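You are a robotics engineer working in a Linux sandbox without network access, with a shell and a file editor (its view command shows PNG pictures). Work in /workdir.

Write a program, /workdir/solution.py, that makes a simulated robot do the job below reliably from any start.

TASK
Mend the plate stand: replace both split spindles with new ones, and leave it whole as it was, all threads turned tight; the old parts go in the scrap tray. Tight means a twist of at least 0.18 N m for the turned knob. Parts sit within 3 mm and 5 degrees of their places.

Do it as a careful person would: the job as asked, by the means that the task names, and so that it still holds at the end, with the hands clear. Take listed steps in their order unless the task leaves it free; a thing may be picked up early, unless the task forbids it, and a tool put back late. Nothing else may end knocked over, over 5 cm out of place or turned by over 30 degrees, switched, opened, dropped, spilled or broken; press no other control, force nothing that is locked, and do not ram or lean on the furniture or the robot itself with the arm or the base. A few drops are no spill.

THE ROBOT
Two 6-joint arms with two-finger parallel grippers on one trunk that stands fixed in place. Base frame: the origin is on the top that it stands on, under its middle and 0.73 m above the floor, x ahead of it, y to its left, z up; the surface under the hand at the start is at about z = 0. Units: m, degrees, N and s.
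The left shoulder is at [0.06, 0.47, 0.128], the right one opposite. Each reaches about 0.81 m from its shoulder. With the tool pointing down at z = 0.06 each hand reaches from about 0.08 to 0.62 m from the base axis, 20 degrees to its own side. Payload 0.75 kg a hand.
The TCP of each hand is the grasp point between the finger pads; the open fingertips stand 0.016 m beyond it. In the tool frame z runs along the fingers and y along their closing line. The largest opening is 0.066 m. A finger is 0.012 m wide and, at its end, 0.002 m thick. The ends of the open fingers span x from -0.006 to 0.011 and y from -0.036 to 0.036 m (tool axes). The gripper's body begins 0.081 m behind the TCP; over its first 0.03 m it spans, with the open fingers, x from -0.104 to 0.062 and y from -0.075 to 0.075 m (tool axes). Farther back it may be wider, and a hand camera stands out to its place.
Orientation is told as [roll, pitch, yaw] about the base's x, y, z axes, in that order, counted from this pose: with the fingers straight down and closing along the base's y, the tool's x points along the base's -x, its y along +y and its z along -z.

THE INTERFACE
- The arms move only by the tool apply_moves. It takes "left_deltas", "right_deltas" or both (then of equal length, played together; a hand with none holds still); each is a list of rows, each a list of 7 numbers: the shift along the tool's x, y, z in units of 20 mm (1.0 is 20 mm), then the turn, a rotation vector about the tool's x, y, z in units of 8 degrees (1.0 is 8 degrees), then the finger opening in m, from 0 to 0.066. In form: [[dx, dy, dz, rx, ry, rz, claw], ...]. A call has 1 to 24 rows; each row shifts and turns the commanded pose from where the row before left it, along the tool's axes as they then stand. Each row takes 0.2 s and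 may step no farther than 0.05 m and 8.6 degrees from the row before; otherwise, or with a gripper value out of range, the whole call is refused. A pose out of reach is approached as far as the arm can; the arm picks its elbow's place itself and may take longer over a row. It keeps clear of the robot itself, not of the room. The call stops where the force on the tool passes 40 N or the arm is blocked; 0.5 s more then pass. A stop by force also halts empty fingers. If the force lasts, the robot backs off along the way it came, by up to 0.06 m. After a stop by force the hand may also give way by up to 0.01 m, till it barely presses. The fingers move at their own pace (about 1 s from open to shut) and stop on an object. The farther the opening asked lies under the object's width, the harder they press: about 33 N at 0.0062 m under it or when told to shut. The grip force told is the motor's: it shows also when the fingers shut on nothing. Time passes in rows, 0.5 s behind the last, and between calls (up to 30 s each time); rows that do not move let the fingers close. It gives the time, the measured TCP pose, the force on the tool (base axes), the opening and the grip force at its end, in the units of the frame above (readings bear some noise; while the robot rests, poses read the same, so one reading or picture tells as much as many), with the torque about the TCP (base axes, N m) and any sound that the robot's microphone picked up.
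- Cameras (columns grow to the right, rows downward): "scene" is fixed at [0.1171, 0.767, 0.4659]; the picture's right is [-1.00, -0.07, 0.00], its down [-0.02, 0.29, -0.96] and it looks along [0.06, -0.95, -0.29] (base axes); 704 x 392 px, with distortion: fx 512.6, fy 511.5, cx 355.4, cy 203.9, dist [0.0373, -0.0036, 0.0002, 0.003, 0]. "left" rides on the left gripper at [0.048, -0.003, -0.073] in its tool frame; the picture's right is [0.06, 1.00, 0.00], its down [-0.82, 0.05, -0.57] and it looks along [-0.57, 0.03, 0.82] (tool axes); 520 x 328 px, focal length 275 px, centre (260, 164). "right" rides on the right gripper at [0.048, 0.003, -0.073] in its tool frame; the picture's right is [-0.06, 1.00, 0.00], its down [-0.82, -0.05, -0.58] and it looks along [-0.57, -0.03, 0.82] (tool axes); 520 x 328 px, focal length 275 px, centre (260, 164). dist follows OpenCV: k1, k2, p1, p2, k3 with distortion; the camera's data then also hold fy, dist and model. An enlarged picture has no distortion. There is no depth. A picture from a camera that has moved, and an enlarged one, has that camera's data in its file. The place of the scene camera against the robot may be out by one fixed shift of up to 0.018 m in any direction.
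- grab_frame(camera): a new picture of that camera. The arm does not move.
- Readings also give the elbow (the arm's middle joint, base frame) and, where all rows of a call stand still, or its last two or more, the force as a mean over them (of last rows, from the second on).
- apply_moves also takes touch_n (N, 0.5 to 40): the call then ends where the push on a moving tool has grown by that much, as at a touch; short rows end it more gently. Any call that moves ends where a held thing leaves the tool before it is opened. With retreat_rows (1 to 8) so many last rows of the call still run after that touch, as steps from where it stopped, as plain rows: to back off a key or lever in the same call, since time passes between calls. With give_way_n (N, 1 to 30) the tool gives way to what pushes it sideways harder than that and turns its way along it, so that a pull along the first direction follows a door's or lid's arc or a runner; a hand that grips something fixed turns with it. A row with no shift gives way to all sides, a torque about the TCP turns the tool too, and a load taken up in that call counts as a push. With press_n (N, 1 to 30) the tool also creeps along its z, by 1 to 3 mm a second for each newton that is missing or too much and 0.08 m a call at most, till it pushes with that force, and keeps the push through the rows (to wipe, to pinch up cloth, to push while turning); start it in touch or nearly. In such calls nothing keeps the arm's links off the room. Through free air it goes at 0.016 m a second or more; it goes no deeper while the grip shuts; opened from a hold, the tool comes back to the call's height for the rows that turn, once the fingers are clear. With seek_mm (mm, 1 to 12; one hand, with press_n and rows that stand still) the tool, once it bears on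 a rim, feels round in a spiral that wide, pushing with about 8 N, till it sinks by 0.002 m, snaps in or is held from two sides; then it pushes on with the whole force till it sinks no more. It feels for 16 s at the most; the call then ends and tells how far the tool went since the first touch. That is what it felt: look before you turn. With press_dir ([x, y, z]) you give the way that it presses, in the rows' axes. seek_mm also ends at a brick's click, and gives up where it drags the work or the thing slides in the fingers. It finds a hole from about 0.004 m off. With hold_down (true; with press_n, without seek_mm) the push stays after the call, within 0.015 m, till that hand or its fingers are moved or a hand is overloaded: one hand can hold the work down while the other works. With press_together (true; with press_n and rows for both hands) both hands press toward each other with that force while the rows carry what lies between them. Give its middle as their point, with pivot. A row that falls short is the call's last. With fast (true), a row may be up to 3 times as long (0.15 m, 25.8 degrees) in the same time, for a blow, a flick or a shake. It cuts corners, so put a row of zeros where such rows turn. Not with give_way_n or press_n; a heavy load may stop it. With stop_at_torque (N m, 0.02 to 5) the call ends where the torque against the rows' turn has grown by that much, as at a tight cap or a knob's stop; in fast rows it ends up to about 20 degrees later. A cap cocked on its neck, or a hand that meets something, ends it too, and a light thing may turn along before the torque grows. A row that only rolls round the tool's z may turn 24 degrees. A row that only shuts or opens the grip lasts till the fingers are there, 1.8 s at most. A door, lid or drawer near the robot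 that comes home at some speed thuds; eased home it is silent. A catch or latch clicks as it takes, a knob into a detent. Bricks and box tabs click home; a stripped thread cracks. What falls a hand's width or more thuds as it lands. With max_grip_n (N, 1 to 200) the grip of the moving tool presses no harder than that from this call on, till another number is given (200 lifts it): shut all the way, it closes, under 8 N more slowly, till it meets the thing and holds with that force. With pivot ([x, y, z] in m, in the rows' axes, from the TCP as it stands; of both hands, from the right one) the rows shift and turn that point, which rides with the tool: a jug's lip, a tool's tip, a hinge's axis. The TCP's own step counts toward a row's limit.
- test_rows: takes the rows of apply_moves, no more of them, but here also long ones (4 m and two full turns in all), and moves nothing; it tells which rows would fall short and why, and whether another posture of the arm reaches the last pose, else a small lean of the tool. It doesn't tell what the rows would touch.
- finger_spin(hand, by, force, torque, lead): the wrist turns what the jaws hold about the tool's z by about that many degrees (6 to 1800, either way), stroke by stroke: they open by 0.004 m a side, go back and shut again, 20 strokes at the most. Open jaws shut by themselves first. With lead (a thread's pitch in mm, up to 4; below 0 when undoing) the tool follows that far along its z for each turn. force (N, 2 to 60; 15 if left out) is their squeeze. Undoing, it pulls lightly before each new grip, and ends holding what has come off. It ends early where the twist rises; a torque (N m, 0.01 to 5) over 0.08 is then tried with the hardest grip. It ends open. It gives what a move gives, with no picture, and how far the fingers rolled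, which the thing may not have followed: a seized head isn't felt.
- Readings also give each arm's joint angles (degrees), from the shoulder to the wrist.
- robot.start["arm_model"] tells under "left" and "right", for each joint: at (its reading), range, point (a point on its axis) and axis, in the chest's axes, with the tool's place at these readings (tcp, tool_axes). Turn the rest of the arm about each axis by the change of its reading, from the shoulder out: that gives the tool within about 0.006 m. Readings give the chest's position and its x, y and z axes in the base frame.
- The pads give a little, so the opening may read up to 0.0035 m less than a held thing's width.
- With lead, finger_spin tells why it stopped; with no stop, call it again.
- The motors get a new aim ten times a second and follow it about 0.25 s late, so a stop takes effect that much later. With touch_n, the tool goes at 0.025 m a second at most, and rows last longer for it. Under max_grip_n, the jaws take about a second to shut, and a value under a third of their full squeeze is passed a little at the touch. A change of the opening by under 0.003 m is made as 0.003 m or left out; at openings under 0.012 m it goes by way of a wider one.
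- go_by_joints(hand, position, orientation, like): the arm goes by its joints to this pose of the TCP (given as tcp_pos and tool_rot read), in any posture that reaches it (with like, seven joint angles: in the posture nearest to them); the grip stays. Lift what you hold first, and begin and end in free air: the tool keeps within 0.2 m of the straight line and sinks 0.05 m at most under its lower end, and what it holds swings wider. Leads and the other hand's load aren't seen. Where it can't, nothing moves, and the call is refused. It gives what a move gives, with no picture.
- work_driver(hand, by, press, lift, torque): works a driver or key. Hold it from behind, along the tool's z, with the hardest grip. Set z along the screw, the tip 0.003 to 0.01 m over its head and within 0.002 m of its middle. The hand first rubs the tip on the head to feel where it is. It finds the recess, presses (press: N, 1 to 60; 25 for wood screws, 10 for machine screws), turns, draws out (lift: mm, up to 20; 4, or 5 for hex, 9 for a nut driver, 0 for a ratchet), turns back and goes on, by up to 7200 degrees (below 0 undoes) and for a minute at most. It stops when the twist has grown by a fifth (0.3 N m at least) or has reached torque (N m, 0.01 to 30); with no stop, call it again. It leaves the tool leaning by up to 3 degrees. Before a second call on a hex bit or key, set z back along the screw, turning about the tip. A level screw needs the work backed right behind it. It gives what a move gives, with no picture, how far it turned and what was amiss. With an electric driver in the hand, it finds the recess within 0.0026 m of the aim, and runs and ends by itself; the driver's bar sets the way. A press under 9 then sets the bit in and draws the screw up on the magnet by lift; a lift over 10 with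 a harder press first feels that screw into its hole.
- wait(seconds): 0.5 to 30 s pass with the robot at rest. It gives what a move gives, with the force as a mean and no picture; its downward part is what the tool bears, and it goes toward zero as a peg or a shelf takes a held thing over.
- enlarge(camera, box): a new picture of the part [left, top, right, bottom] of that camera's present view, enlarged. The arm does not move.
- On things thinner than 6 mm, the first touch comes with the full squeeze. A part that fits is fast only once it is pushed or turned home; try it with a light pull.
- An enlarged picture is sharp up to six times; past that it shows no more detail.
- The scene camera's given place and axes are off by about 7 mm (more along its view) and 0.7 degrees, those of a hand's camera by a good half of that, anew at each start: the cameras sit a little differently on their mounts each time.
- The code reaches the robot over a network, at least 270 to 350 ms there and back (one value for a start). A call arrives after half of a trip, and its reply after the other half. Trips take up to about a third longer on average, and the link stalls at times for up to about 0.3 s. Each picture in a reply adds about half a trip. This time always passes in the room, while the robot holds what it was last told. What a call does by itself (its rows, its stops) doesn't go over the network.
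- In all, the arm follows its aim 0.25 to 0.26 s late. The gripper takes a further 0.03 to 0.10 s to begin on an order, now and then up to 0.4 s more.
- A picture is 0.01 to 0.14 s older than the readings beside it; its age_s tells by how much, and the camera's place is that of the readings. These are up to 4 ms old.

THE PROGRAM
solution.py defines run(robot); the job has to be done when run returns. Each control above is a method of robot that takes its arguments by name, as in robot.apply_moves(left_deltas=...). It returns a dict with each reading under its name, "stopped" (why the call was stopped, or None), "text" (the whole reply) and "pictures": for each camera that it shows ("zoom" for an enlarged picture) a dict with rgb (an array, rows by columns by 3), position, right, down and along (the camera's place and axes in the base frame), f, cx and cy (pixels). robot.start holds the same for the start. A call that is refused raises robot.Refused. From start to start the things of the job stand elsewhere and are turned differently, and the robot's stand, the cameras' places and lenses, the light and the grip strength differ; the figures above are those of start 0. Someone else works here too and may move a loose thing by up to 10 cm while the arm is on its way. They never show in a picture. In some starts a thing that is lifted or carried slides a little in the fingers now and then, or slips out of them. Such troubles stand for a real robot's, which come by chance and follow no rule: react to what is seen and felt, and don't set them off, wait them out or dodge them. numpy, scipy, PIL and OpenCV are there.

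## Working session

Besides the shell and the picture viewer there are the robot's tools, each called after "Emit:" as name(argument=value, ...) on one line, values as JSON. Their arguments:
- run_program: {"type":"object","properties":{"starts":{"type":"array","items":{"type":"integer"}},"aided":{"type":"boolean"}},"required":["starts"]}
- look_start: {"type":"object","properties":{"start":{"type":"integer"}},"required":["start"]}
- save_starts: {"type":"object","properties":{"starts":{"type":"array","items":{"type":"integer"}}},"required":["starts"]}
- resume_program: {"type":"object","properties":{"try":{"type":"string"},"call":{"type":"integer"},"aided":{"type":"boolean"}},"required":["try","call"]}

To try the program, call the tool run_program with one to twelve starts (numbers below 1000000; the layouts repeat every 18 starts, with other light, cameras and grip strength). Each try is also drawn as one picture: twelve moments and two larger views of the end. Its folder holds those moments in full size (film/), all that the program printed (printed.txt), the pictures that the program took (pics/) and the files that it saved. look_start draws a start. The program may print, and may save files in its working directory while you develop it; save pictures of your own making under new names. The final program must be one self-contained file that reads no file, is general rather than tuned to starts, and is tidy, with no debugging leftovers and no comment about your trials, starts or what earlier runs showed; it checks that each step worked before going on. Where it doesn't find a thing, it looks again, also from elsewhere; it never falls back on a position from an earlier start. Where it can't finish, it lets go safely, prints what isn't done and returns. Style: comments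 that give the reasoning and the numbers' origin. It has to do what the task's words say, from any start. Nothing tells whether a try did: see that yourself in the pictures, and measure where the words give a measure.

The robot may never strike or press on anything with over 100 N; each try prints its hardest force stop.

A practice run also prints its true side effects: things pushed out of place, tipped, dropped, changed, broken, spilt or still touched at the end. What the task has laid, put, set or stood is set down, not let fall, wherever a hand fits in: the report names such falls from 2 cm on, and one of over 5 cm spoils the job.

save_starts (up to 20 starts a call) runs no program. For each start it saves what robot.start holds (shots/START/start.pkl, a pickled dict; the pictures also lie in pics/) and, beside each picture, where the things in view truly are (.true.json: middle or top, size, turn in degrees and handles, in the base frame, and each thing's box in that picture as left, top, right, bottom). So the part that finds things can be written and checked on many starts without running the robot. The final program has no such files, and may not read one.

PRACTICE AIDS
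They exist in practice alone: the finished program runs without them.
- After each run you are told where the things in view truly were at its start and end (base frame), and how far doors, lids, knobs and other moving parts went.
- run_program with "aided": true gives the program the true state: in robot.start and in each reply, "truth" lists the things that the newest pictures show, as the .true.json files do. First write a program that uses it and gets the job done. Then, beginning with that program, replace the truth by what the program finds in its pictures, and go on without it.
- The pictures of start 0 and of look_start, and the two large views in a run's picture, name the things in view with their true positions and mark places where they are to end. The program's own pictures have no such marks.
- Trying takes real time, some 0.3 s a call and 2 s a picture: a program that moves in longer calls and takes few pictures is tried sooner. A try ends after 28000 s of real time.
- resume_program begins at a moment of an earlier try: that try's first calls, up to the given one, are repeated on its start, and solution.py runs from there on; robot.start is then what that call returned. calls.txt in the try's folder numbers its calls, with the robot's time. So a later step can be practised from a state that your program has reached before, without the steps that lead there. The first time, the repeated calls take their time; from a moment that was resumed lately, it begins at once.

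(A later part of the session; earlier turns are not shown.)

```bash
cd /workdir; cat dev/src/e_arm.py
```

```text
# ------------------------------------------------------------------- an arm

OPEN = 0.066
# Balls (x, y, z, r in mm, tool frame) that cover a finger, y from its pad, and the gripper's body.
FINGER_BALLS = np.array([(1, 2, 13, 3.5), (6, 2, 13, 3.5), (-2, 4, 3, 5.5), (7, 4, 3, 5.5), (-5, 7, -9, 7.5), (8, 7, -9, 7.5),
                         (-7, 11, -23, 10), (9, 11, -23, 10), (-8, 14, -42, 16), (14, 14, -42, 16), (6, 12, -62, 26)])
BODY_BALLS = np.array([(x, y, -104, 24) for x in (-82, -50, -18, 12, 40) for y in (-52, -17, 17, 52)]
                      + [(48, 0, -80, 14), (-70, 0, -140, 35), (0, 0, -150, 48), (0, 0, -200, 45)])


def camera_pose(picture):
    axes = np.column_stack([picture["right"], picture["down"], picture["along"]])
    return pose(picture["position"], Rotation.from_matrix(axes).as_matrix())


class Lag:
    """How far each joint rests from its command: an offset, a sag with the links' weight, and friction
    against the way it last moved. Learnt as the arm moves, from values seen on small test steps."""
    SCATTER = np.array([0.09, 0.11, 0.13, 0.1, 0.15, 0.14]) * DEG      # the joints stick and slip by this much

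    def __init__(self):
        self.mean = np.array([(0, 0, 0.28), (0, -0.14, 0.5), (0, -0.17, 0.48), (0, 0, 0.15), (0, 0, 0.2), (0, 0, 0.3)]) * DEG
        self.P = np.tile(np.diag([0.5, 0.1, 0.12])**2, (6, 1, 1)) * DEG**2

    @staticmethod
    def terms(q, way):
        return np.column_stack([np.ones(6), weight_torque(q), way])

    def __call__(self, q, way):
        return (self.terms(q, way) * self.mean).sum(1)

    def learn(self, q, way, lag, travel):
        """Returns the offsets found: by so much the command is not where it was believed to be."""
        self.P[:, 0, 0] += (0.01 * travel)**2 + (0.02 * DEG)**2
        h = self.terms(q, way)
        Ph = np.einsum("jab,jb->ja", self.P, h)
        gain = Ph / ((h * Ph).sum(1) + self.SCATTER**2)[:, None] * abs(way)[:, None]
        self.mean += gain * (lag - self(q, way))[:, None]
        self.P -= gain[:, :, None] * Ph[:, None, :]
        offsets, self.mean[:, 0] = self.mean[:, 0].copy(), 0
        return offsets

    def forget_offsets(self):
        self.P[:, 0, 0] += (0.5 * DEG)**2


class Arm:
    """Moves one hand to true poses. It plans in the joints, where friction and sag can be undone."""

    def __init__(self, world, name):
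        self.world, self.robot, self.name = world, world.robot, name
        side = 1 if name == "left" else -1
        self.shoulder = pose((0.06, 0.47 * side, 0.128))
        # Joint ranges with a margin. The first joint meets the trunk at 78 degrees inwards.
        swing = (-76.5, 65) if side > 0 else (-65, 76.5)
        self.limits = np.array([swing, (-40, 67), (18, 165), (-170, 170), (12, 123), (-170, 170)]).T * DEG
        self.base = Frame(world.filter, None, self.shoulder, spread(4, 1))
        self.joints = Joints(world.filter, self.base)
        self.tool = Frame(world.filter, self.joints, np.eye(4), np.zeros(6))    # what the model misses here
        self.lag = Lag()
        self.held, self.grip = None, OPEN
        self.read(self.robot.start)
        mount = inv(self.reading) @ camera_pose(self.robot.start["pictures"][name])
        self.camera = Frame(world.filter, self.tool, mount, spread((3, 3, 5), 0.3))
        self.anchor()

    @property
    def T(self):
        return self.tool.T

    @property
    def q_true(self):
        return self.joints.true(self.q)

    def read(self, reply):
        def value(key):
            return np.array(reply[f"{self.name}_{key}"])
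        R = Rotation.from_euler("xyz", value("tool_rot"), degrees=True).as_matrix() @ DOWN
        self.reading = pose(value("tcp_pos"), R)
        self.gap, self.squeeze = float(value("finger_gap")), float(value("grip_force"))
        self.force, self.torque = value("ft_force"), value("ft_torque")
        self.q = inverse(inv(self.shoulder) @ self.reading)
        # What the arm's model misses (0.7 mm, 0.3 degrees) changes as the joints move, over some 15 degrees.
        kept = np.exp(-np.linalg.norm(self.q - self.joints.q) / (15 * DEG))
        P, k = self.world.filter.P, self.tool.k
        P[k, :] *= kept
        P[:, k] *= kept
        self.tool.local = between(np.eye(4), self.tool.local, kept)
        self.tool.loosen(spread(0.7, 0.3) * np.sqrt(1 - kept**2))
        self.joints.q = self.q

    def solve(self, T):
        """The true joint angles for a true tool pose."""
        return inverse(inv(self.base.T) @ T @ inv(self.tool.local))

    def slack(self, q):
        """How far true joint angles keep from their limits; below zero out of reach."""
        read = q - self.joints.local[:6]
        return np.nan_to_num(np.minimum(read - self.limits[0], self.limits[1] - read).min(-1), nan=-1)

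    def balls(self, q, gap, load=()):
        """World balls (..., n, 4) that cover the arm at true joint angles `q`, with `load` in its hand."""
        fingers = [(FINGER_BALLS * MM + [0, gap / 2, 0, 0]) * [1, side, 1, 1] for side in (-1, 1)]
        hand = np.vstack([*fingers, BODY_BALLS * MM, np.reshape(load, (-1, 4))])
        elbow, wrist, _, _, D, _ = chain(q)
        points = wrist[..., None, :] + (hand[:, :3] + HAND * Z) @ np.swapaxes(D, -1, -2)
        links = [elbow * t for t in (0.6, 0.8, 1)] + [elbow + (wrist - elbow) * t for t in (0.2, 0.4, 0.6, 0.8)]
        points = apply(self.base.T, np.concatenate([points, np.stack(links, -2)], -2))
        radii = np.r_[hand[:, 3], [0.045] * len(links)]
        return np.concatenate([points, np.broadcast_to(radii[:, None], points.shape[:-1] + (1,))], -1)

    def load(self, thing=None, grasp=None):
        """The balls of a thing held with `grasp` (its pose in the tool's frame); by default of what is held."""
        if thing is None:
            if self.held is None:
                return ()
            thing, grasp = self.held, self.held.local
        balls = thing.balls()
        return np.column_stack([apply(grasp, balls[:, :3]), balls[:, 3]])

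    def send(self, rows, **options):
        """Returns whether all rows ran."""
        for i in range(0, len(rows), 24):
            try:
                reply = self.robot.apply_moves(**{f"{self.name}_deltas": rows[i:i + 24]}, **options)
            except self.robot.Refused as refusal:
                self.anchor()
                raise Trouble(f"a move of the {self.name} hand was refused: {refusal}") from refusal
            ran = not reply["stopped"] and "short" not in reply["text"]
            self.world.read(reply)
            if not ran:
                self.anchor()
            self.world.check_grips()
            if not ran:
                return False
        return True

    def row(self, before):
        step = inv(before) @ forward(self.command)
        return np.r_[step[:3, 3] / 0.02, rotvec(step[:3, :3]) / (8 * DEG), self.grip].tolist()

    def play(self, path, touching=False, **options):
        """Send joint readings to pass through, one a row, each with the lag added that it will meet.
        While `touching` something, the joints' lag tells of the push and is not learnt from.
        Returns whether all rows ran."""
        start, rows, way = self.q, [], np.zeros(6)
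        for q in path:
            moves = abs(q - self.aim) > 0.03 * DEG
            way, self.aim = np.where(moves, np.sign(q - self.aim), way), np.where(moves, q, self.aim)
            before = forward(self.command)
            self.command = self.aim + self.lag(self.aim, way)
            rows.append(self.row(before))
        self.resting = False
        if not self.send(rows, **options):
            return False
        if not touching:
            self.command = self.command - self.lag.learn(self.q, way, self.command - self.q, np.linalg.norm(self.q - start))
            self.aim = self.q
        return True

    def anchor(self):
        """At the start and after a stop, the command is only known from the readings."""
        self.aim, self.command, self.resting = self.q, self.q + self.lag(self.q, np.zeros(6)), True
        self.lag.forget_offsets()

    def rows(self, corners, step):
        """Joint readings along straight joint-space legs, close enough for one row each."""
        path = []
        for a, b in zip(corners, corners[1:]):
            fine = [forward(q) for q in np.linspace(a, b, 9)]
            size = np.max([apart(A, B) for A, B in zip(fine, fine[1:])], 0) * 8
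            path += list(np.linspace(a, b, int(max(size[0] / step, size[1] / (5.5 * DEG))) + 2)[1:])
        return [self.joints.reading(q) for q in path]

    def line(self, T, step=0.02, **options):
        """Move the tool straight to a true pose."""
        start = self.T
        distance, turned = apart(start, T)
        count = int(max(distance / step, turned / (5.5 * DEG))) + 1
        path = self.solve(np.array([between(start, T, t) for t in np.arange(1, count + 1) / count]))
        if self.slack(path).min() < -1.5 * DEG:
            raise Trouble(f"the {self.name} hand cannot reach that far")
        return self.play([self.joints.reading(q) for q in path], **options)

    def settle(self, T, tolerance=0.6 * MM, points=((0, 0, 0),), tries=8):
        """Creep up on a true pose until the `points` (tool frame) are within the tolerance; height counts
        half. Each joint that moves scatters anew, so only those are moved that are worth it."""
        for attempt in range(tries + 1):
            A, at = self.joints.jacobian()[:, self.joints.k][:, :6], apply(self.T, points)
            weight = np.array([1, 1, 0.5]) / np.sqrt(len(at))
            J = np.vstack([(A[:3] + np.cross(A[3:].T, p).T) * weight[:, None] for p in at] + [0.04 * A[3:]])
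            miss = np.r_[((apply(T, points) - at) * weight).ravel(), 0.04 * rotvec(T[:3, :3] @ self.T[:3, :3].T)]
            if np.linalg.norm(miss) < tolerance or attempt == tries:
                return np.linalg.norm(miss)
            options = []
            for used in map(np.array, itertools.islice(itertools.product((False, True), repeat=6), 1, None)):
                step = np.zeros(6)
                step[used] = np.linalg.lstsq(J[:, used], miss, rcond=None)[0]
                options.append((((miss - J @ step)**2).sum() + 0.5 * ((J * Lag.SCATTER * used)**2).sum(), step))
            self.play([self.q + min(options, key=lambda o: o[0])[1]])

    def rest(self, grip=None):
        """Put the command in the middle of the joints' friction; at its edge the arm creeps by up to
        0.5 mm a second. Then open or shut the fingers, if asked."""
        if self.resting and grip in (None, self.grip):
            return
        before, self.aim = forward(self.command), self.q
        self.command = self.q + self.lag(self.q, np.zeros(6))
        rows = [self.row(before)]
        if grip is not None:
            self.grip = grip
            rows.append(self.row(forward(self.command)))
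        self.send(rows)
        self.resting = True

    def roll(self, by, **options):
        """Turn the last joint alone; rows that only roll may take 24 degrees."""
        count = int(abs(by) / (23 * DEG)) + 1
        self.command = self.command + [0, 0, 0, 0, 0, by]
        ran = self.send([[0, 0, 0, 0, 0, by / count / (8 * DEG), self.grip]] * count, **options)
        self.aim = self.q
        return ran

    def room(self, T, gap, load=(), ignore=()):
        """For true tool poses, the room in m around the fingers, and around the rest of the arm; for that
        also 8 mm count for each degree that the joints keep from their limits. Below zero a pose is barred."""
        q, n = self.solve(T).reshape(-1, 6), 2 * len(FINGER_BALLS)
        room = np.repeat(self.slack(q)[:, None] * 8 * MM / DEG, 2, 1)
        able = np.flatnonzero(room[:, 1] > 0)
        for some in np.array_split(able, len(able) // 400 + 1) if len(able) else ():
            each = self.world.clearance(self, q[some], gap, load, ignore)
            room[some] = np.column_stack([each[:, :n].min(1), np.minimum(room[some, 1], each[:, n:].min(1))])
        return room.reshape(T.shape[:-2] + (2,))

    def travel(self, T, margin=0.025):
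        """Go round everything that is known to a true pose."""
        goal = self.solve(T)
        if self.slack(goal) < -1.5 * DEG:
            raise Trouble(f"the {self.name} hand cannot reach that place")
        path = [self.q] + self.rows(self.route(goal, margin), 0.03 if self.held else 0.038)
        if not self.play(path[1:]) and apart(self.T, T)[0] > 0.015:
            reached = np.linalg.norm(np.array(path) - self.q, axis=1).argmin()
            self.play(self.rows([self.q_true, self.joints.true(path[max(0, reached - 3)])], 0.02))
            raise Trouble(f"the {self.name} arm was held up on its way")

    def withdraw(self):
        """Take the hand out of the way, high up in front of its own shoulder."""
        side = np.sign(self.shoulder[1, 3])
        places = np.array([tool_pose((x, side * y, 0.34), 0) for x in (0.3, 0.25) for y in (0.44, 0.4)])
        if min(apart(self.T, T)[0] for T in places) > 0.04:
            self.travel(places[np.minimum(self.room(places, OPEN, self.load()).min(1), 0.06).argmax()])

    def route(self, goal, margin):
        """Corners of a free path in the joints: two random trees grow together, then shortcuts are taken."""
        start, rng, load, gap = self.q_true, self.world.rng, self.load(), max(self.gap, self.grip)
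        weights = np.array([0.5, 0.5, 0.4, 0.2, 0.25, 0.12])          # about m of travel per rad
        ends = np.array([start, goal])
        room = self.world.clearance(self, ends, gap, load).min(1)

        def free(a, b):
            q = np.linspace(a, b, int(np.linalg.norm((a - b) * weights) / 0.012) + 2)
            # Close to its two ends a path need be no freer than they are.
            away = np.linalg.norm((q[:, None] - ends) * weights, axis=2)
            need = np.minimum(margin, (room - 0.002 + 0.15 * away).min(1))
            return (self.world.clearance(self, q, gap, load).min(1) >= need).all()

        path, trees = [start, goal], ([[start]], [[goal]])
        for attempt in itertools.count():
            if attempt == 0 and free(start, goal):
                return path
            if attempt > 600:
                raise Trouble(f"no free way for the {self.name} arm")
            mine, other = trees[attempt % 2], trees[1 - attempt % 2]
            branch = mine[rng.integers(len(mine))]
            q = branch[-1] + rng.normal(size=6) * rng.uniform(0.02, 0.1) / weights + [0, -0.1, -0.05, 0, 0, 0]
            q = np.clip(q, *(self.limits + self.joints.local[:6]))
            if free(branch[-1], q):
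                mine.append(branch + [q])
                nearest = min(other, key=lambda b: np.linalg.norm((b[-1] - q) * weights))
                if free(q, nearest[-1]):
                    path = (mine[-1] + nearest[::-1])[::-1 if attempt % 2 else 1]
                    break
        for _ in range(40):
            s = np.sort(rng.uniform(0, len(path) - 1, 2))
            i, j = s.astype(int)
            a, b = (path[k] + (t - k) * (path[k + 1] - path[k]) for k, t in zip((i, j), s))
            if i < j and free(a, b):
                path = path[:i + 1] + [a, b] + path[j + 1:]
        corners = [start]
        while len(path) > 1:
            path = path[next((k for k in range(len(path) - 1, 1, -1) if free(path[0], path[k])), 1):]
            corners.append(path[0])
        return corners
```

```bash
cd /workdir; cat dev/src/f_world.py
```

```text
# ---------------------------------------------------------------- the world

ON_TABLE = np.array([1, 1, 0, 0, 0, 1])             # a thing that stands on the table can only slide and turn
NUDGED = spread(0.7, 0.3) * ON_TABLE                # what a touch may do to a light thing on the table
SHIFTED = spread((1, 0.3, 1), (0.7, 3, 0.7))        # and to a thing in the fingers, in the tool's axes
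SEATED = spread(0.4, 0.3)                           # the play of a part in its place
WALLS = 0.585                                       # a wall may stand this far to the side, just past a shoulder
GOOD, POOR = 0.4, 0.24                              # scores that bear a pose out, and that speak against it


def seat_at(x, z):
    """A place in the stand's front row."""
    return pose(np.array([x, ROW_Y, z]) * MM)


class World:
    """The robot, its cameras and the things."""

    def __init__(self, robot):
        self.robot, self.filter, self.rng = robot, Filter(), np.random.default_rng(0)
        self.arms = [Arm(self, name) for name in ("left", "right")]
        self.scene = Frame(self.filter, None, camera_pose(robot.start["pictures"]["scene"]), spread(10, 1))
        self.things, self.tables = [], {}
        self.floor = 0.27               # until the tall things have been found, all below their tops counts as taken
        self.stand = self.add("plate stand", STAND)
        self.rail = self.add("top rail", RAIL, self.stand, seat_at(0, RAIL_Z))
        self.knobs = [self.add("knob", KNOB, self.stand, seat_at(x, KNOB_Z)) for x in POST_X]
        self.row = [self.add("old spindle", SPINDLE, self.stand, seat_at(x, SEAT_Z)) for x in HOLE_X]
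        self.tray, self.block = self.add("scrap tray", TRAY), self.add("spindle block", BLOCK)
        self.spares = [self.add("new spindle", SPINDLE, self.block, pose(np.array(p) * MM)) for p in SPARE_PLACES]
        self.leaflet = self.add("leaflet", LEAFLET)
        self.tally = np.zeros((len(self.row), 2))       # dark and sound wood seen on each spindle of the row
        # The robot's own fixtures as balls: the arms' pedestals, and a pole that leans back from the origin.
        self.fixtures = np.array([(0.06, y, z, 0.11 - z / 4) for y in (-0.47, 0.47) for z in (0, 0.06, 0.12)]
                                 + [(0, 0, 0.01, 0.045)] + [(-0.35 * z, 0, z, 0.025) for z in np.arange(0.03, 0.7, 0.03)])

    def add(self, name, shape, parent=None, place=None):
        thing = Thing(self.filter, name, **shape)
        self.things.append(thing)
        if parent:
            thing.put(parent, place, SEATED)
            thing.placed = True
        else:
            thing.lost = (0.25, 0, 0), 0.52, np.pi      # anywhere that the arms can get to
        return thing

    @property
    def loose(self):
        """The things that stand on the table or are in a hand."""
        return [t for t in self.things if not isinstance(t.parent, Thing)]

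    @property
    def known(self):
        return [t for thing in self.loose if thing.placed for t in self.riders(thing)]

    def riders(self, thing):
        """The thing and all that stands on it."""
        return [thing] + [t for t in self.things if t.parent is thing and t.placed]

    def other(self, arm):
        return self.arms[1 - self.arms.index(arm)]

    def read(self, reply):
        for arm in self.arms:
            arm.read(reply)

    def check_grips(self):
        for arm in self.arms:
            if arm.held and arm.gap < 0.004:
                thing, arm.held = arm.held, None
                thing.attach(None)
                # A part that had not yet left its seat may have sunk back into it.
                thing.placed = min(t.distance(thing.marks()).min() for t in (self.stand, self.block)) < 1 * MM
                thing.loosen(spread((1, 1, 8), 1))
                thing.lost = self.around(thing, 0.25)
                raise Slipped(f"the {thing.name} slipped out of the {arm.name} hand")

    @staticmethod
    def around(thing, reach=0.15):
        """Where to search for a thing that somebody may have moved by 0.1 m. One that isn't round is
        taken to have turned by less than a quarter turn, so that the rail's ends are not mixed up."""
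        return thing.lost or ((*thing.middle[:2], yaw_of(thing.T)), reach, np.pi / (2 if len(thing.boxes) else 1))

    def clearance(self, arm, q, gap, load=(), ignore=()):
        """The room around each of the arm's balls at the true joint angles `q`."""
        balls = arm.balls(q, gap, load)
        points, radii = balls[..., :3], balls[..., 3]
        room = points[..., 2] + 2 * MM                  # fingertips may brush the table
        room -= self.floor * (np.linalg.norm(points - arm.base.p, axis=-1) > 0.25)
        room = np.minimum(room, WALLS - abs(points[..., 1]))
        low, high = points.reshape(-1, 3).min(0) - 0.15, points.reshape(-1, 3).max(0) + 0.15
        for thing in self.known:
            if thing is not arm.held and thing not in ignore:
                corners = apply(thing.T, thing.corners())
                near = ((points > corners.min(0) - 0.1) & (points < corners.max(0) + 0.1)).all(-1)
                room[near] = np.minimum(room[near], thing.distance(points[near]))
        other = self.other(arm)
        obstacles = np.vstack([self.fixtures, other.balls(other.q_true, other.gap) + [0, 0, 0, 0.015]])
        for ball in obstacles[((obstacles[:, :3] > low) & (obstacles[:, :3] < high)).all(1)]:
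            room = np.minimum(room, np.linalg.norm(points - ball[:3], axis=-1) - ball[3])
        return room - radii

    # ---- looking

    def view(self, arm=None, box=None, picture=None):
        """A picture from an arm's camera or the scene camera, enlarged if a box is given."""
        name = arm.name if arm else "scene"
        if picture is None:
            for each in self.arms:
                each.rest()
        if picture is None and box is None:
            picture = self.robot.grab_frame(camera=name)["pictures"][name]
        elif picture is None:
            picture = self.robot.enlarge(camera=name, box=[int(b) for b in box])["pictures"]["zoom"]
        view = View(picture, arm.camera if arm else self.scene)
        view.balls = np.vstack([self.fixtures] + [a.balls(a.q_true, a.gap) for a in self.arms if a is not arm])
        if arm:
            view.mask_fingers(arm.T, arm.gap)
        view.table = self.tables[name] = view.table_colour(self.known, self.tables.get(name))
        return view

    def fit(self, view, things):
        if things:
            fit_edges(view, [t for thing in things for t in self.riders(thing)], self.known, self.rng)

    def judge(self, view, thing):
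        """How well the picture bears out a thing's pose; NaN if too little of it should show."""
        count, score = view.agreement(self.riders(thing), self.known)
        whole = view.visible(apply(thing.T, thing.core), set(self.known) - {thing}).mean() > 0.7
        if count < (20 if whole else 45):
            return np.nan
        return score * count / (count + 5) * (1.4 if thing is self.tray else 1)     # its edges are rounded

    def examine(self, view):
        """Refine all that is known from a picture. What doesn't show where it should is left out of that,
        and other poses are tried for it."""
        for thing in (self.tray, self.leaflet):         # their shapes are too rough to bear on the cameras
            thing.loosen(NUDGED)
        before, trusted = self.filter.save(), [t for t in self.loose if t.placed and not t.lost]
        self.fit(view, trusted)
        doubtful = [t for t in self.loose if t.lost or t.placed and self.judge(view, t) < GOOD]
        if set(doubtful) & set(trusted):
            self.filter.restore(before)
            self.fit(view, [t for t in trusted if t not in doubtful])
        for thing in doubtful:
            self.reconsider(view, thing)
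        for counts, spindle in zip(self.tally, self.row):
            if spindle.parent is self.stand and not self.stand.lost and view.table is not None:
                counts += view.paints_on(spindle, self.known)[:, [DARK, WOOD]].sum(0)

    def trials(self, view, thing):
        """Fit a thing from several guesses. Gives a score and the filter's state for each."""
        before, placed, results = self.filter.save(), thing.placed, []
        others = [t for t in self.known if t not in self.riders(thing)]

        def attempt(bonus):
            self.fit(view, [thing])
            score = self.judge(view, thing)
            if bonus == 0:                              # a pose from the search must have the paint too
                paints = np.concatenate([view.paints_on(t, others)[:, t.paint] for t in self.riders(thing)])
                score *= min(1, paints.sum() / (0.65 * len(paints) + 0.5))
            if score == score:
                results.append((score + bonus, score, self.filter.save()))
            self.filter.restore(before)

        thing.placed = True
        if placed:
            attempt(0.02 if thing.lost else 0.08)
            for times in (2, 5):
                if thing.parent:
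                    thing.loosen(times * SHIFTED, thing.parent.T)
                else:
                    thing.loosen(times * spread(2, 1) * ON_TABLE)
                attempt(0.02)
        if not thing.parent and view.table is not None and (thing.lost or max(results, default=[1])[0] < GOOD + 0.08):
            for T, rest in search(view, self.riders(thing), others, *self.around(thing), self.rng):
                thing.put(view.camera, inv(view.camera.T) @ T, spread(5, 3))
                thing.attach(None)
                thing.lay(rest)
                attempt(0)
        thing.placed = placed
        return [result[1:] for result in sorted(results, key=lambda r: -r[0])]

    def reconsider(self, view, thing):
        """Take the best of the trials. A new place on the table counts once a second picture bears it
        out; till then it is kept apart from all else that is known."""
        before, marks = self.filter.save(), thing.marks()
        trials = self.trials(view, thing)
        if not trials:
            return
        score, state = trials[0]
        self.filter.restore(state)
        T, jump = thing.T, np.linalg.norm(thing.marks()[:, None] - marks, axis=2).min(1).max()
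        same = thing.parent or thing.placed and jump < (0.07 if thing.lost else 0.02)
        LOG('reconsider', thing.name, bool(thing.lost), np.array([t[0] for t in trials]), jump)
        if same and score > (GOOD if thing.lost and not thing.parent else POOR):
            thing.lost = None
            return
        self.filter.restore(before)
        if score > GOOD or np.isfinite(self.judge(view, thing)):
            thing.lost = self.around(thing)
        if score > GOOD:
            thing.put(None, T, spread(15, 4) * ON_TABLE)
            thing.placed = True

    def look(self, arm=None, *needed, box=None):
        """Take a picture in. The `needed` things, or what they stand on, must turn out to be in place."""
        self.examine(self.view(arm, box))
        for thing in needed:
            if thing.lost or isinstance(thing.parent, Thing) and thing.parent.lost:
                raise Trouble(f"the {thing.name} is not where it was")

    def vantages(self, arm, targets, distance, elevation, count):
        """Free tool poses from which the arm's camera faces one of the targets, within the given ranges
        of distance (m) and elevation (degrees). Each comes with an empty view from there."""
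        n, rng, other = 12000, self.rng, self.other(arm)
        bearing = turn(2, rng.uniform(-np.pi, np.pi, n)) @ turn(1, -rng.uniform(*elevation, n) * DEG)
        # The target goes above the picture's middle, where the fingers leave most free.
        R = (bearing @ turn(1, -np.pi / 2) @ turn(2, rng.uniform(-np.pi, np.pi, n))
             @ turn(1, rng.normal(0, 8 * DEG, n)) @ turn(0, rng.uniform(-21 * DEG, 0, n)))
        cameras = pose(rng.choice(targets, n) + bearing[..., 0] * rng.uniform(*distance, (n, 1)), R)
        tools = cameras @ inv(arm.camera.local)
        free = np.flatnonzero(arm.slack(arm.solve(tools)) > 3 * DEG)[:10 * count]
        free = free[arm.room(tools[free], arm.grip, arm.load()).min(1) > 0.025][:count]
        view = View(dict(rgb=np.zeros((328, 520, 3), np.uint8), f=275, cx=260, cy=164), arm.camera)
        view.mask_fingers(arm.T, arm.grip)
        view.balls = np.vstack([self.fixtures, other.balls(other.q_true, other.gap)])
        for k in free:
            view.T = cameras[k]
            yield tools[k], view

    def overlook(self, arm, targets, farthest):
        """Look down on as many of the targets as will go into one picture, from above all that stands."""
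        self.other(arm).withdraw()
        arm.rest(0 if arm.held else OPEN)
        known, top = self.known, []
        for T, view in self.vantages(arm, targets, (0.3, farthest), (45, 90), 250):
            near = np.linalg.norm(targets - view.T[:3, 3], axis=1) < farthest + 0.05
            top.append(((view.visible(targets, []) & near).mean() - (T[2, 3] < 0.26), T, view.T))
        if not top:
            raise Trouble(f"the {arm.name} hand finds no place to look from")
        top = sorted(top, key=lambda o: -o[0])[:25]
        scores = []
        for score, T, view.T in top:
            scores.append(score + view.visible(targets, known).mean())
        arm.travel(top[np.argmax(scores)][1])
        view = self.view(arm)
        self.examine(view)
        return view

    def seek(self, least=0):
        """Look about, from one place after another, until nothing is lost."""
        spots = np.mgrid[-28:78:2, -52:53:2, 2:3].reshape(3, -1).T * 0.01
        unseen, hands = np.ones(len(spots)), [arm for arm in self.arms if not arm.held]
        for attempt in range(12):
            lost = [t for t in self.loose if t.lost and not t.parent]
            if attempt >= least and not lost:
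                break
            targets = []
            for thing in lost:
                centre, reach, _ = thing.lost
                interest = unseen * np.exp(-((spots[:, :2] - centre[:2])**2).sum(1) / (0.6 * reach)**2)
                targets.append(self.rng.choice(spots, 25 if thing.placed else 60, p=interest / interest.sum()))
            for thing in [t for t in (*lost, self.stand) if t.placed]:      # the stand tells where the camera is
                around = self.rng.choice(thing.marks(), 80 if thing.lost else 30)
                targets.append(around + unit(around - thing.middle) * 0.005)
            small = any(t in self.knobs for t in lost)
            view = self.overlook(hands[attempt % len(hands)], np.vstack(targets), 0.38 if small else 0.6)
            unseen[view.visible(spots, self.known)] *= 0.3
            if attempt % 4 == 0:
                self.look()
        self.leaflet.lost = None                        # it is only to be kept clear of, as far as it was seen

    def survey(self):
        """Find the things, and with them the errors of the arms and the cameras."""
        pictures = self.robot.start["pictures"]
        for arm in self.arms:
            calibrate_camera(self.view(arm, picture=pictures[arm.name]), arm.tool, arm.gap)
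        self.examine(self.view(picture=pictures["scene"]))
        self.seek(least=4)
        for thing in (self.stand, self.block, self.tray):
            if thing.lost:
                raise Trouble(f"the {thing.name} was not found")
        self.floor = 0
```

```bash
cd /workdir; sed -n 1,290p dev/src/g_job.py
```

```text
# ------------------------------------------------------------------ the job

def grasps(height, tilts, depth=3, offset=2):
    """Tool poses in a thing's frame, closing along its y on the point `height` mm up its z, which lies
    `depth` mm beyond the TCP. The pads' middle is 2 mm along the tool's x from the TCP."""
    return tool_pose(height * MM * Z, 0, np.array(tilts) * DEG) @ pose((-offset * MM, 0, -depth * MM))


class Handling:
    """How a part is taken: its width there, its equal poses, the holds on it and a liking for each
    (in m of room). Steep holds are liked best, as they leave most room and a clear view."""

    def __init__(self, width, twins, holds):
        self.width, self.twins, self.holds = width, twins, np.concatenate(holds)
        self.gap = width + 0.016                        # 8 mm a side to come down with
        self.liking = -angle(self.holds[:, :3, 2], -Z) * 3 * MM


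BOTH_WAYS = flat(0, 0, np.array([0, np.pi]))
KNOB_GRASP = grasps(20, [0], offset=0)              # on the axis, or turning it would swing the stand round
TURNING = Handling(0.029, spins(np.eye(4)), [KNOB_GRASP])
RIGHTING = Handling(0.029, spins(np.eye(4)), [KNOB_GRASP, grasps(20, [-55, -45, -35, 35, 45, 55], depth=6)])
RAIL_HOLDS = Handling(0.026, np.eye(4)[None], [way @ grasps(17, range(-45, 46, 5)) for way in BOTH_WAYS])
STANDING = Handling(0.013, spins(np.eye(4)), [grasps(128, range(-85, 86, 5))])
# A spindle on the table can be taken at either end, with the very fingertips.
FALLEN = Handling(0.013, spins(np.array([np.eye(4), pose(148 * MM * Z, turn(0, np.pi))]), 2),
                  [grasps(128, [*range(-85, -34, 5), *range(35, 86, 5)], depth=12, offset=3.5)])
# The thread, found by trial: 1 mm a turn, and it lets go of a knob 6 mm above the rail.
PITCH, THREAD, STROKE = 1 * MM, 6 * MM, 270 * DEG
TIGHT = 0.18                                        # N m, from the task


class Job:
    def __init__(self, world):
        self.world, self.arms, self.stand = world, world.arms, world.stand
        self.sights = []                # the lines of sight from which the present part has been watched
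        self.slid = np.eye(4)           # how far the stand has been slid, in its own frame

    # ---- planning

    def merit(self, arm, tools, gap, ignore=()):
        """How well the arm can work at these tool poses and come down to them, in m of room; -1 if not at
        all. A stretched elbow or wrist turns the motors' scatter into millimetres, so it counts against."""
        q, least = np.nan_to_num(arm.solve(tools)), np.array([1.5, 4]) * MM
        room = arm.room(tools, gap, ignore=ignore)
        free = (room > least).all(-1)
        room[free] = np.minimum(room[free], arm.room(raised(tools[free], 0.06), gap, ignore=ignore))
        stretch = np.maximum(0, 80 - q[..., 2] / DEG)**2 / 400 + np.maximum(0, 35 - q[..., 4] / DEG)**2 / 200
        return np.where((room > least).all(-1), np.minimum(room, (0.008, 0.025)) @ (0.7, 0.35) - stretch * MM, -1)

    def handling(self, thing, T):
        if thing is self.world.rail:
            return RAIL_HOLDS
        if thing in self.world.knobs:
            return TURNING if T[2, 2] > 0.7 else RIGHTING
        return STANDING if T[2, 2] > 0.7 else FALLEN

    def choose(self, thing, T, goals, liking=0):
        """The score, arm, twin and hold that do best both on the thing at the pose T and at one of the
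        goals, each of which may come with a liking. The score is below -0.5 if nothing will do."""
        how, options = self.handling(thing, T), []
        for arm in self.arms:
            here = self.merit(arm, T @ how.twins @ how.holds[:, None], how.gap, [thing])
            there, able = np.full(len(here), -1.0), here.max(1) > -1
            there[able] = (self.merit(arm, goals @ how.holds[able, None], how.gap, [thing]) + liking).max(1)
            score = np.minimum(here.max(1), there) + 0.15 * (here.max(1) + there) + how.liking
            k = score.argmax()
            options.append((score[k], arm, how.twins[here[k].argmax()], how.holds[k]))
        return max(options, key=lambda o: o[0])

    def merits_held(self, arm, goals):
        return self.merit(arm, goals @ inv(arm.held.local), arm.gap + 0.016, [arm.held])

    def best_goal(self, arm, goals, liking=0):
        """Of equal goals for what the arm holds, the one that suits it best."""
        score = self.merits_held(arm, goals) + liking
        if score.max() < -0.5:
            raise Trouble(f"the {arm.name} hand cannot take the {arm.held.name} where it has to go")
        return goals[score.argmax()]

    def elbow_room(self, thing, poses):
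        """How far a thing on the table would be from all else at each of the poses."""
        world, cell = self.world, 0.005
        grid = np.mgrid[-30:150, -120:120, 3:4].reshape(3, -1).T * cell
        room = np.min([np.linalg.norm(grid - ball[:3], axis=1) - ball[3] for ball in world.fixtures if ball[2] < 0.1]
                      + [other.distance(grid, solid=True) for other in world.known
                         if other is not thing and other.parent is None], 0).reshape(180, 240)
        spots = np.round((thing.footprint() @ np.swapaxes(poses[:, :2, :3], 1, 2) + poses[:, None, :2, 3]) / cell).astype(int)
        return room[np.clip(spots[..., 0] + 30, 0, 179), np.clip(spots[..., 1] + 120, 0, 239)].min(1)

    def free_places(self, thing, arm=None, rest=None):
        """Places in front of the robot to set a part down, with a liking for those well clear and near.
        If an arm holds the part, only those within its reach."""
        x, y, yaw = self.world.rng.uniform((0.1, -0.38, -np.pi), (0.38, 0.38, np.pi), (4000, 3)).T
        poses = flat(x, y, yaw) @ (thing.rests[0] if rest is None else rest)
        if arm:
            poses = poses[arm.slack(arm.solve(poses @ inv(thing.local))) > 2 * DEG]
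        room = self.elbow_room(thing, poses)
        liking = 0.25 * np.minimum(room, 0.075) - 0.02 * np.linalg.norm(poses[:, :2, 3] - thing.p[:2], axis=1)
        keep = np.argsort(-liking if arm else -np.minimum(room, 0.025), kind="stable")[:400]
        keep = keep[room[keep] > 0.012]
        return poses[keep], liking[keep]

    # ---- handling

    def approach(self, arm, thing, grasp, gap):
        """Come down on a thing with open fingers, looking twice on the way."""
        arm.rest(gap)
        arm.travel(raised(thing.T @ grasp, 0.06))
        self.world.look(arm, thing)
        arm.line(raised(thing.T @ grasp, 0.034))
        self.world.look(arm, thing)
        arm.line(thing.T @ grasp, step=0.008)
        arm.settle(thing.T @ grasp, 0.9 * MM, tries=4)

    def close_on(self, arm, thing, width):
        arm.rest(0)
        if not width - 0.0055 < arm.gap < width + 0.002:            # the pads give by up to 3.5 mm
            raise Trouble(f"the fingers missed the {thing.name}")

    def take_up(self, arm, thing):
        """Lift what the fingers have closed on, clear of any tenon or stud."""
        under = thing.parent
        thing.attach(arm.tool)
        arm.held = thing
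        thing.loosen(spread(1, 1.5), arm.T)
        arm.line(raised(arm.T, 0.045 if thing is self.world.rail else 0.03), step=0.006)
        if under:
            under.loosen(NUDGED)

    def fetch(self, thing, goals, liking=0, relay=True):
        """Pick a thing up so that it can be taken to one of the goals. Returns the arm that has it.
        If no one hold will do, or a knob lies on its side, it goes by way of a place on the table."""
        for arm in self.arms:
            if arm.held is thing and not thing.lost and self.merits_held(arm, goals).max() > -0.5:
                return arm
        for arm in self.arms:
            if arm.held:
                self.set_down(arm)
            arm.withdraw()
        if thing.lost:
            raise Trouble(f"the {thing.name} is not to be found")
        how, (score, arm, twin, hold) = self.handling(thing, thing.T), self.choose(thing, thing.T, goals, liking)
        if relay and (score < -0.5 or how is RIGHTING):
            places = np.array([T for T in self.free_places(thing)[0][:60] if self.choose(thing, T, goals)[0] > 0]).reshape(-1, 4, 4)
            if len(places):
                self.set_down(self.fetch(thing, places, relay=False), places)
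                return self.fetch(thing, goals, liking, relay=False)
        if score < -0.5:
            raise Trouble(f"no hand can take the {thing.name} where it has to go")
        thing.attach(thing.parent, twin)
        self.approach(arm, thing, hold, how.gap)
        self.close_on(arm, thing, how.width)
        self.take_up(arm, thing)
        return arm

    def carry(self, arm, goal, height, *needed):
        """Bring what the arm holds to `height` above the goal, and see how it lies in the fingers."""
        arm.travel(raised(goal, height) @ inv(arm.held.local))
        arm.held.loosen(SHIFTED, arm.T)
        self.world.look(arm, *needed)

    def release(self, arm, parent, local, sigma):
        thing, arm.held = arm.held, None
        thing.put(parent, local, sigma)
        thing.lost = None
        arm.rest(arm.gap + 0.016)
        arm.line(raised(arm.T, 0.045), step=0.012)

    def set_down(self, arm, places=None):
        """Put what the arm holds on a free part of the table, or on one of the given places. A spindle
        that is held too steeply to be laid flat is let go as low as the hand gets."""
        thing, liking = arm.held, 0
        if places is None:
            rests = [lying(6.5, 74, slope) for slope in (0, 15, 30, 45)] if len(thing.rests) == 1 and thing.lathes else [None]
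            for rest in rests:
                places, liking = self.free_places(thing, arm, rest)
                if self.merits_held(arm, places).max(initial=-1) > -0.5:
                    break
            else:
                raise Trouble(f"no room on the table for the {thing.name}")
        goal = self.best_goal(arm, places, liking)
        self.carry(arm, goal, 0.04)
        if self.elbow_room(thing, goal[None])[0] < 0.004:
            raise Trouble(f"the place for the {thing.name} has been taken")
        arm.line(raised(goal, 3 * MM) @ inv(thing.local), step=0.01)
        arm.line(raised(goal, -2 * MM) @ inv(thing.local), step=0.003, touching=True)
        place = flat(0, 0, yaw_of(thing.T)) @ thing.rests[0]
        place[:2, 3] = thing.p[:2]
        self.release(arm, None, place, spread(2, 1) * ON_TABLE)
        self.world.look(arm, thing)

    def watch(self, arm, spots, anew=False):
        """Look at what the arm holds and the `spots` where it is to enter: from the side with the other
        hand's camera, then with its own. Best is a clear view along the fingers' closing line, about which
        the thing may have swung. Another side is taken if asked, or if the pictures don't bear it out."""
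        world, other, thing = self.world, self.world.other(arm), arm.held
        ring = (spots[:, None, None] + turn(2, np.arange(6))[:, None, :, 0] * 0.008 + np.outer((2 * MM, 0.012), Z)).reshape(-1, 3)
        for _ in range(3):
            if anew or not self.sights:
                other.rest(OPEN)
                options, target = [], spots.mean(0) + 0.015 * Z
                points, rest = np.vstack([ring, apply(thing.T, thing.core)]), set(world.known) - {thing}
                for T, view in world.vantages(other, [target], (0.14, 0.36), (8, 60), 200):
                    sight, distance = unit(target - view.T[:3, 3]), np.linalg.norm(target - view.T[:3, 3])
                    near, far = np.split(view.visible(points, rest), [len(ring)])
                    score = 2.5 * near.mean() + far.mean() + 0.8 * abs(sight @ arm.T[:3, 1]) - 1.5 * distance - 0.5 * abs(sight[2])
                    options.append((score - sum(0.7 * max(0, sight @ old)**4 for old in self.sights), T, sight, near.mean()))
                if options:
                    _, T, sight, near = max(options, key=lambda o: o[0])
                    LOG('vantage', len(options), near, sight, abs(sight @ arm.T[:3, 1]))
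                    self.sights.append(sight)
                    other.travel(T)
            thing.loosen(SHIFTED, arm.T)
            world.look(other if self.sights else None, self.stand)
            anew = bool(thing.lost)
            world.look(arm, self.stand)
            if not anew and not thing.lost:
                return
            anew = True
        if thing.lost:
            raise Trouble(f"it cannot be made out how the {thing.name} lies in the fingers")

    def fit_on(self, arm, seat, entry, mates, depth=0):
        """Lower what the arm holds until its `mates` (points in its frame) have gone into or over theirs,
        which they meet `entry` above the seat (a pose on the stand), then push it on down to `depth`.
        A landing scatters by about 1 mm and the fits take 1.4 mm, so it may need a few."""
        thing, bias = arm.held, np.zeros(3)
        points = np.r_[mates, mates, [(thing.lo + thing.hi) / 2]]

        def over(height, aside=0 * Z):
            return pose(height * Z - bias + aside) @ self.stand.T @ seat @ inv(thing.local)

        def offsets():
            return apply(thing.T, mates) - apply(self.stand.T @ seat, mates)

        def watch(anew=False):
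            self.watch(arm, apply(self.stand.T @ seat, mates + entry * Z), anew)

        self.sights = []
        self.carry(arm, self.stand.T @ seat, entry + 0.025, self.stand)
        for attempt in range(9):
            if arm.room(over(entry), arm.gap, ignore=[thing]).min() < -2 * MM:
                raise Trouble(f"the {thing.name} has swung too far in the fingers")
            arm.line(over(entry + 6 * MM))
            watch(attempt in (2, 4, 7))
            # After three misses the pictures may mislead a little, so points around are tried as well.
            aside = turn(2, 2.4 * attempt) @ X * MM * (attempt > 2)
            arm.settle(over(entry + 2.5 * MM, aside), 0.6 * MM, apply(thing.local, points))
            before = offsets()
            arm.line(over(entry - 1 * MM, aside), touching=True)
            bias[:2] += 0.3 * (offsets() - before).mean(0)[:2]
            LOG('land', attempt, before.ravel() * 1000, offsets().ravel() * 1000)
            arm.line(over(entry - 5.5 * MM, aside), step=0.002, touching=True)
            self.stand.loosen(NUDGED)
            LOG('down', offsets().ravel() * 1000)
            if offsets()[:, 2].max() < entry - 2.5 * MM:        # the hand sank; did the thing, or only swing?
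                watch()
                LOG('seen', offsets().ravel() * 1000)
                if offsets()[:, 2].max() < entry - 2.5 * MM and np.linalg.norm(offsets()[:, :2], axis=1).max() < 4 * MM:
                    break
            arm.line(raised(arm.T, 8 * MM), touching=True)
        else:
            raise Trouble(f"the {thing.name} does not go into its place")
        bias[:], stuck = 0, False
        for attempt in range(12):
            height = offsets()[:, 2].max()
            if height < depth + 2 * MM:
                return
            arm.line(over(max(height - 7 * MM, depth - 1.5 * MM)), step=0.003, touching=True)
            if stuck:                                           # on a ledge: work it round a little
                for a in np.arange(5) * np.pi / 2:
                    arm.line(over(max(height - 4 * MM, depth), turn(2, a + attempt) @ X * 1.3 * MM * (a < 6)), touching=True)
            self.stand.loosen(NUDGED)
            watch()
            stuck = offsets()[:, 2].max() > height - 2.5 * MM
            LOG('push', offsets().ravel() * 1000, stuck)
        raise Trouble(f"the {thing.name} does not go all the way down")

    # ---- the stand

    def knob_slack(self, stand, end):
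        """For each arm, how far its joints keep from their limits straight above a knob, for a stack of
        poses of the stand."""
        p = (stand @ seat_at(POST_X[end], KNOB_Z) @ KNOB_GRASP[0])[..., :3, 3]
        return np.array([np.min([arm.slack(arm.solve(tool_pose(p + h * Z, heading(p - arm.base.p)))) for h in (0, 0.06)], 0)
                         for arm in self.arms])
```

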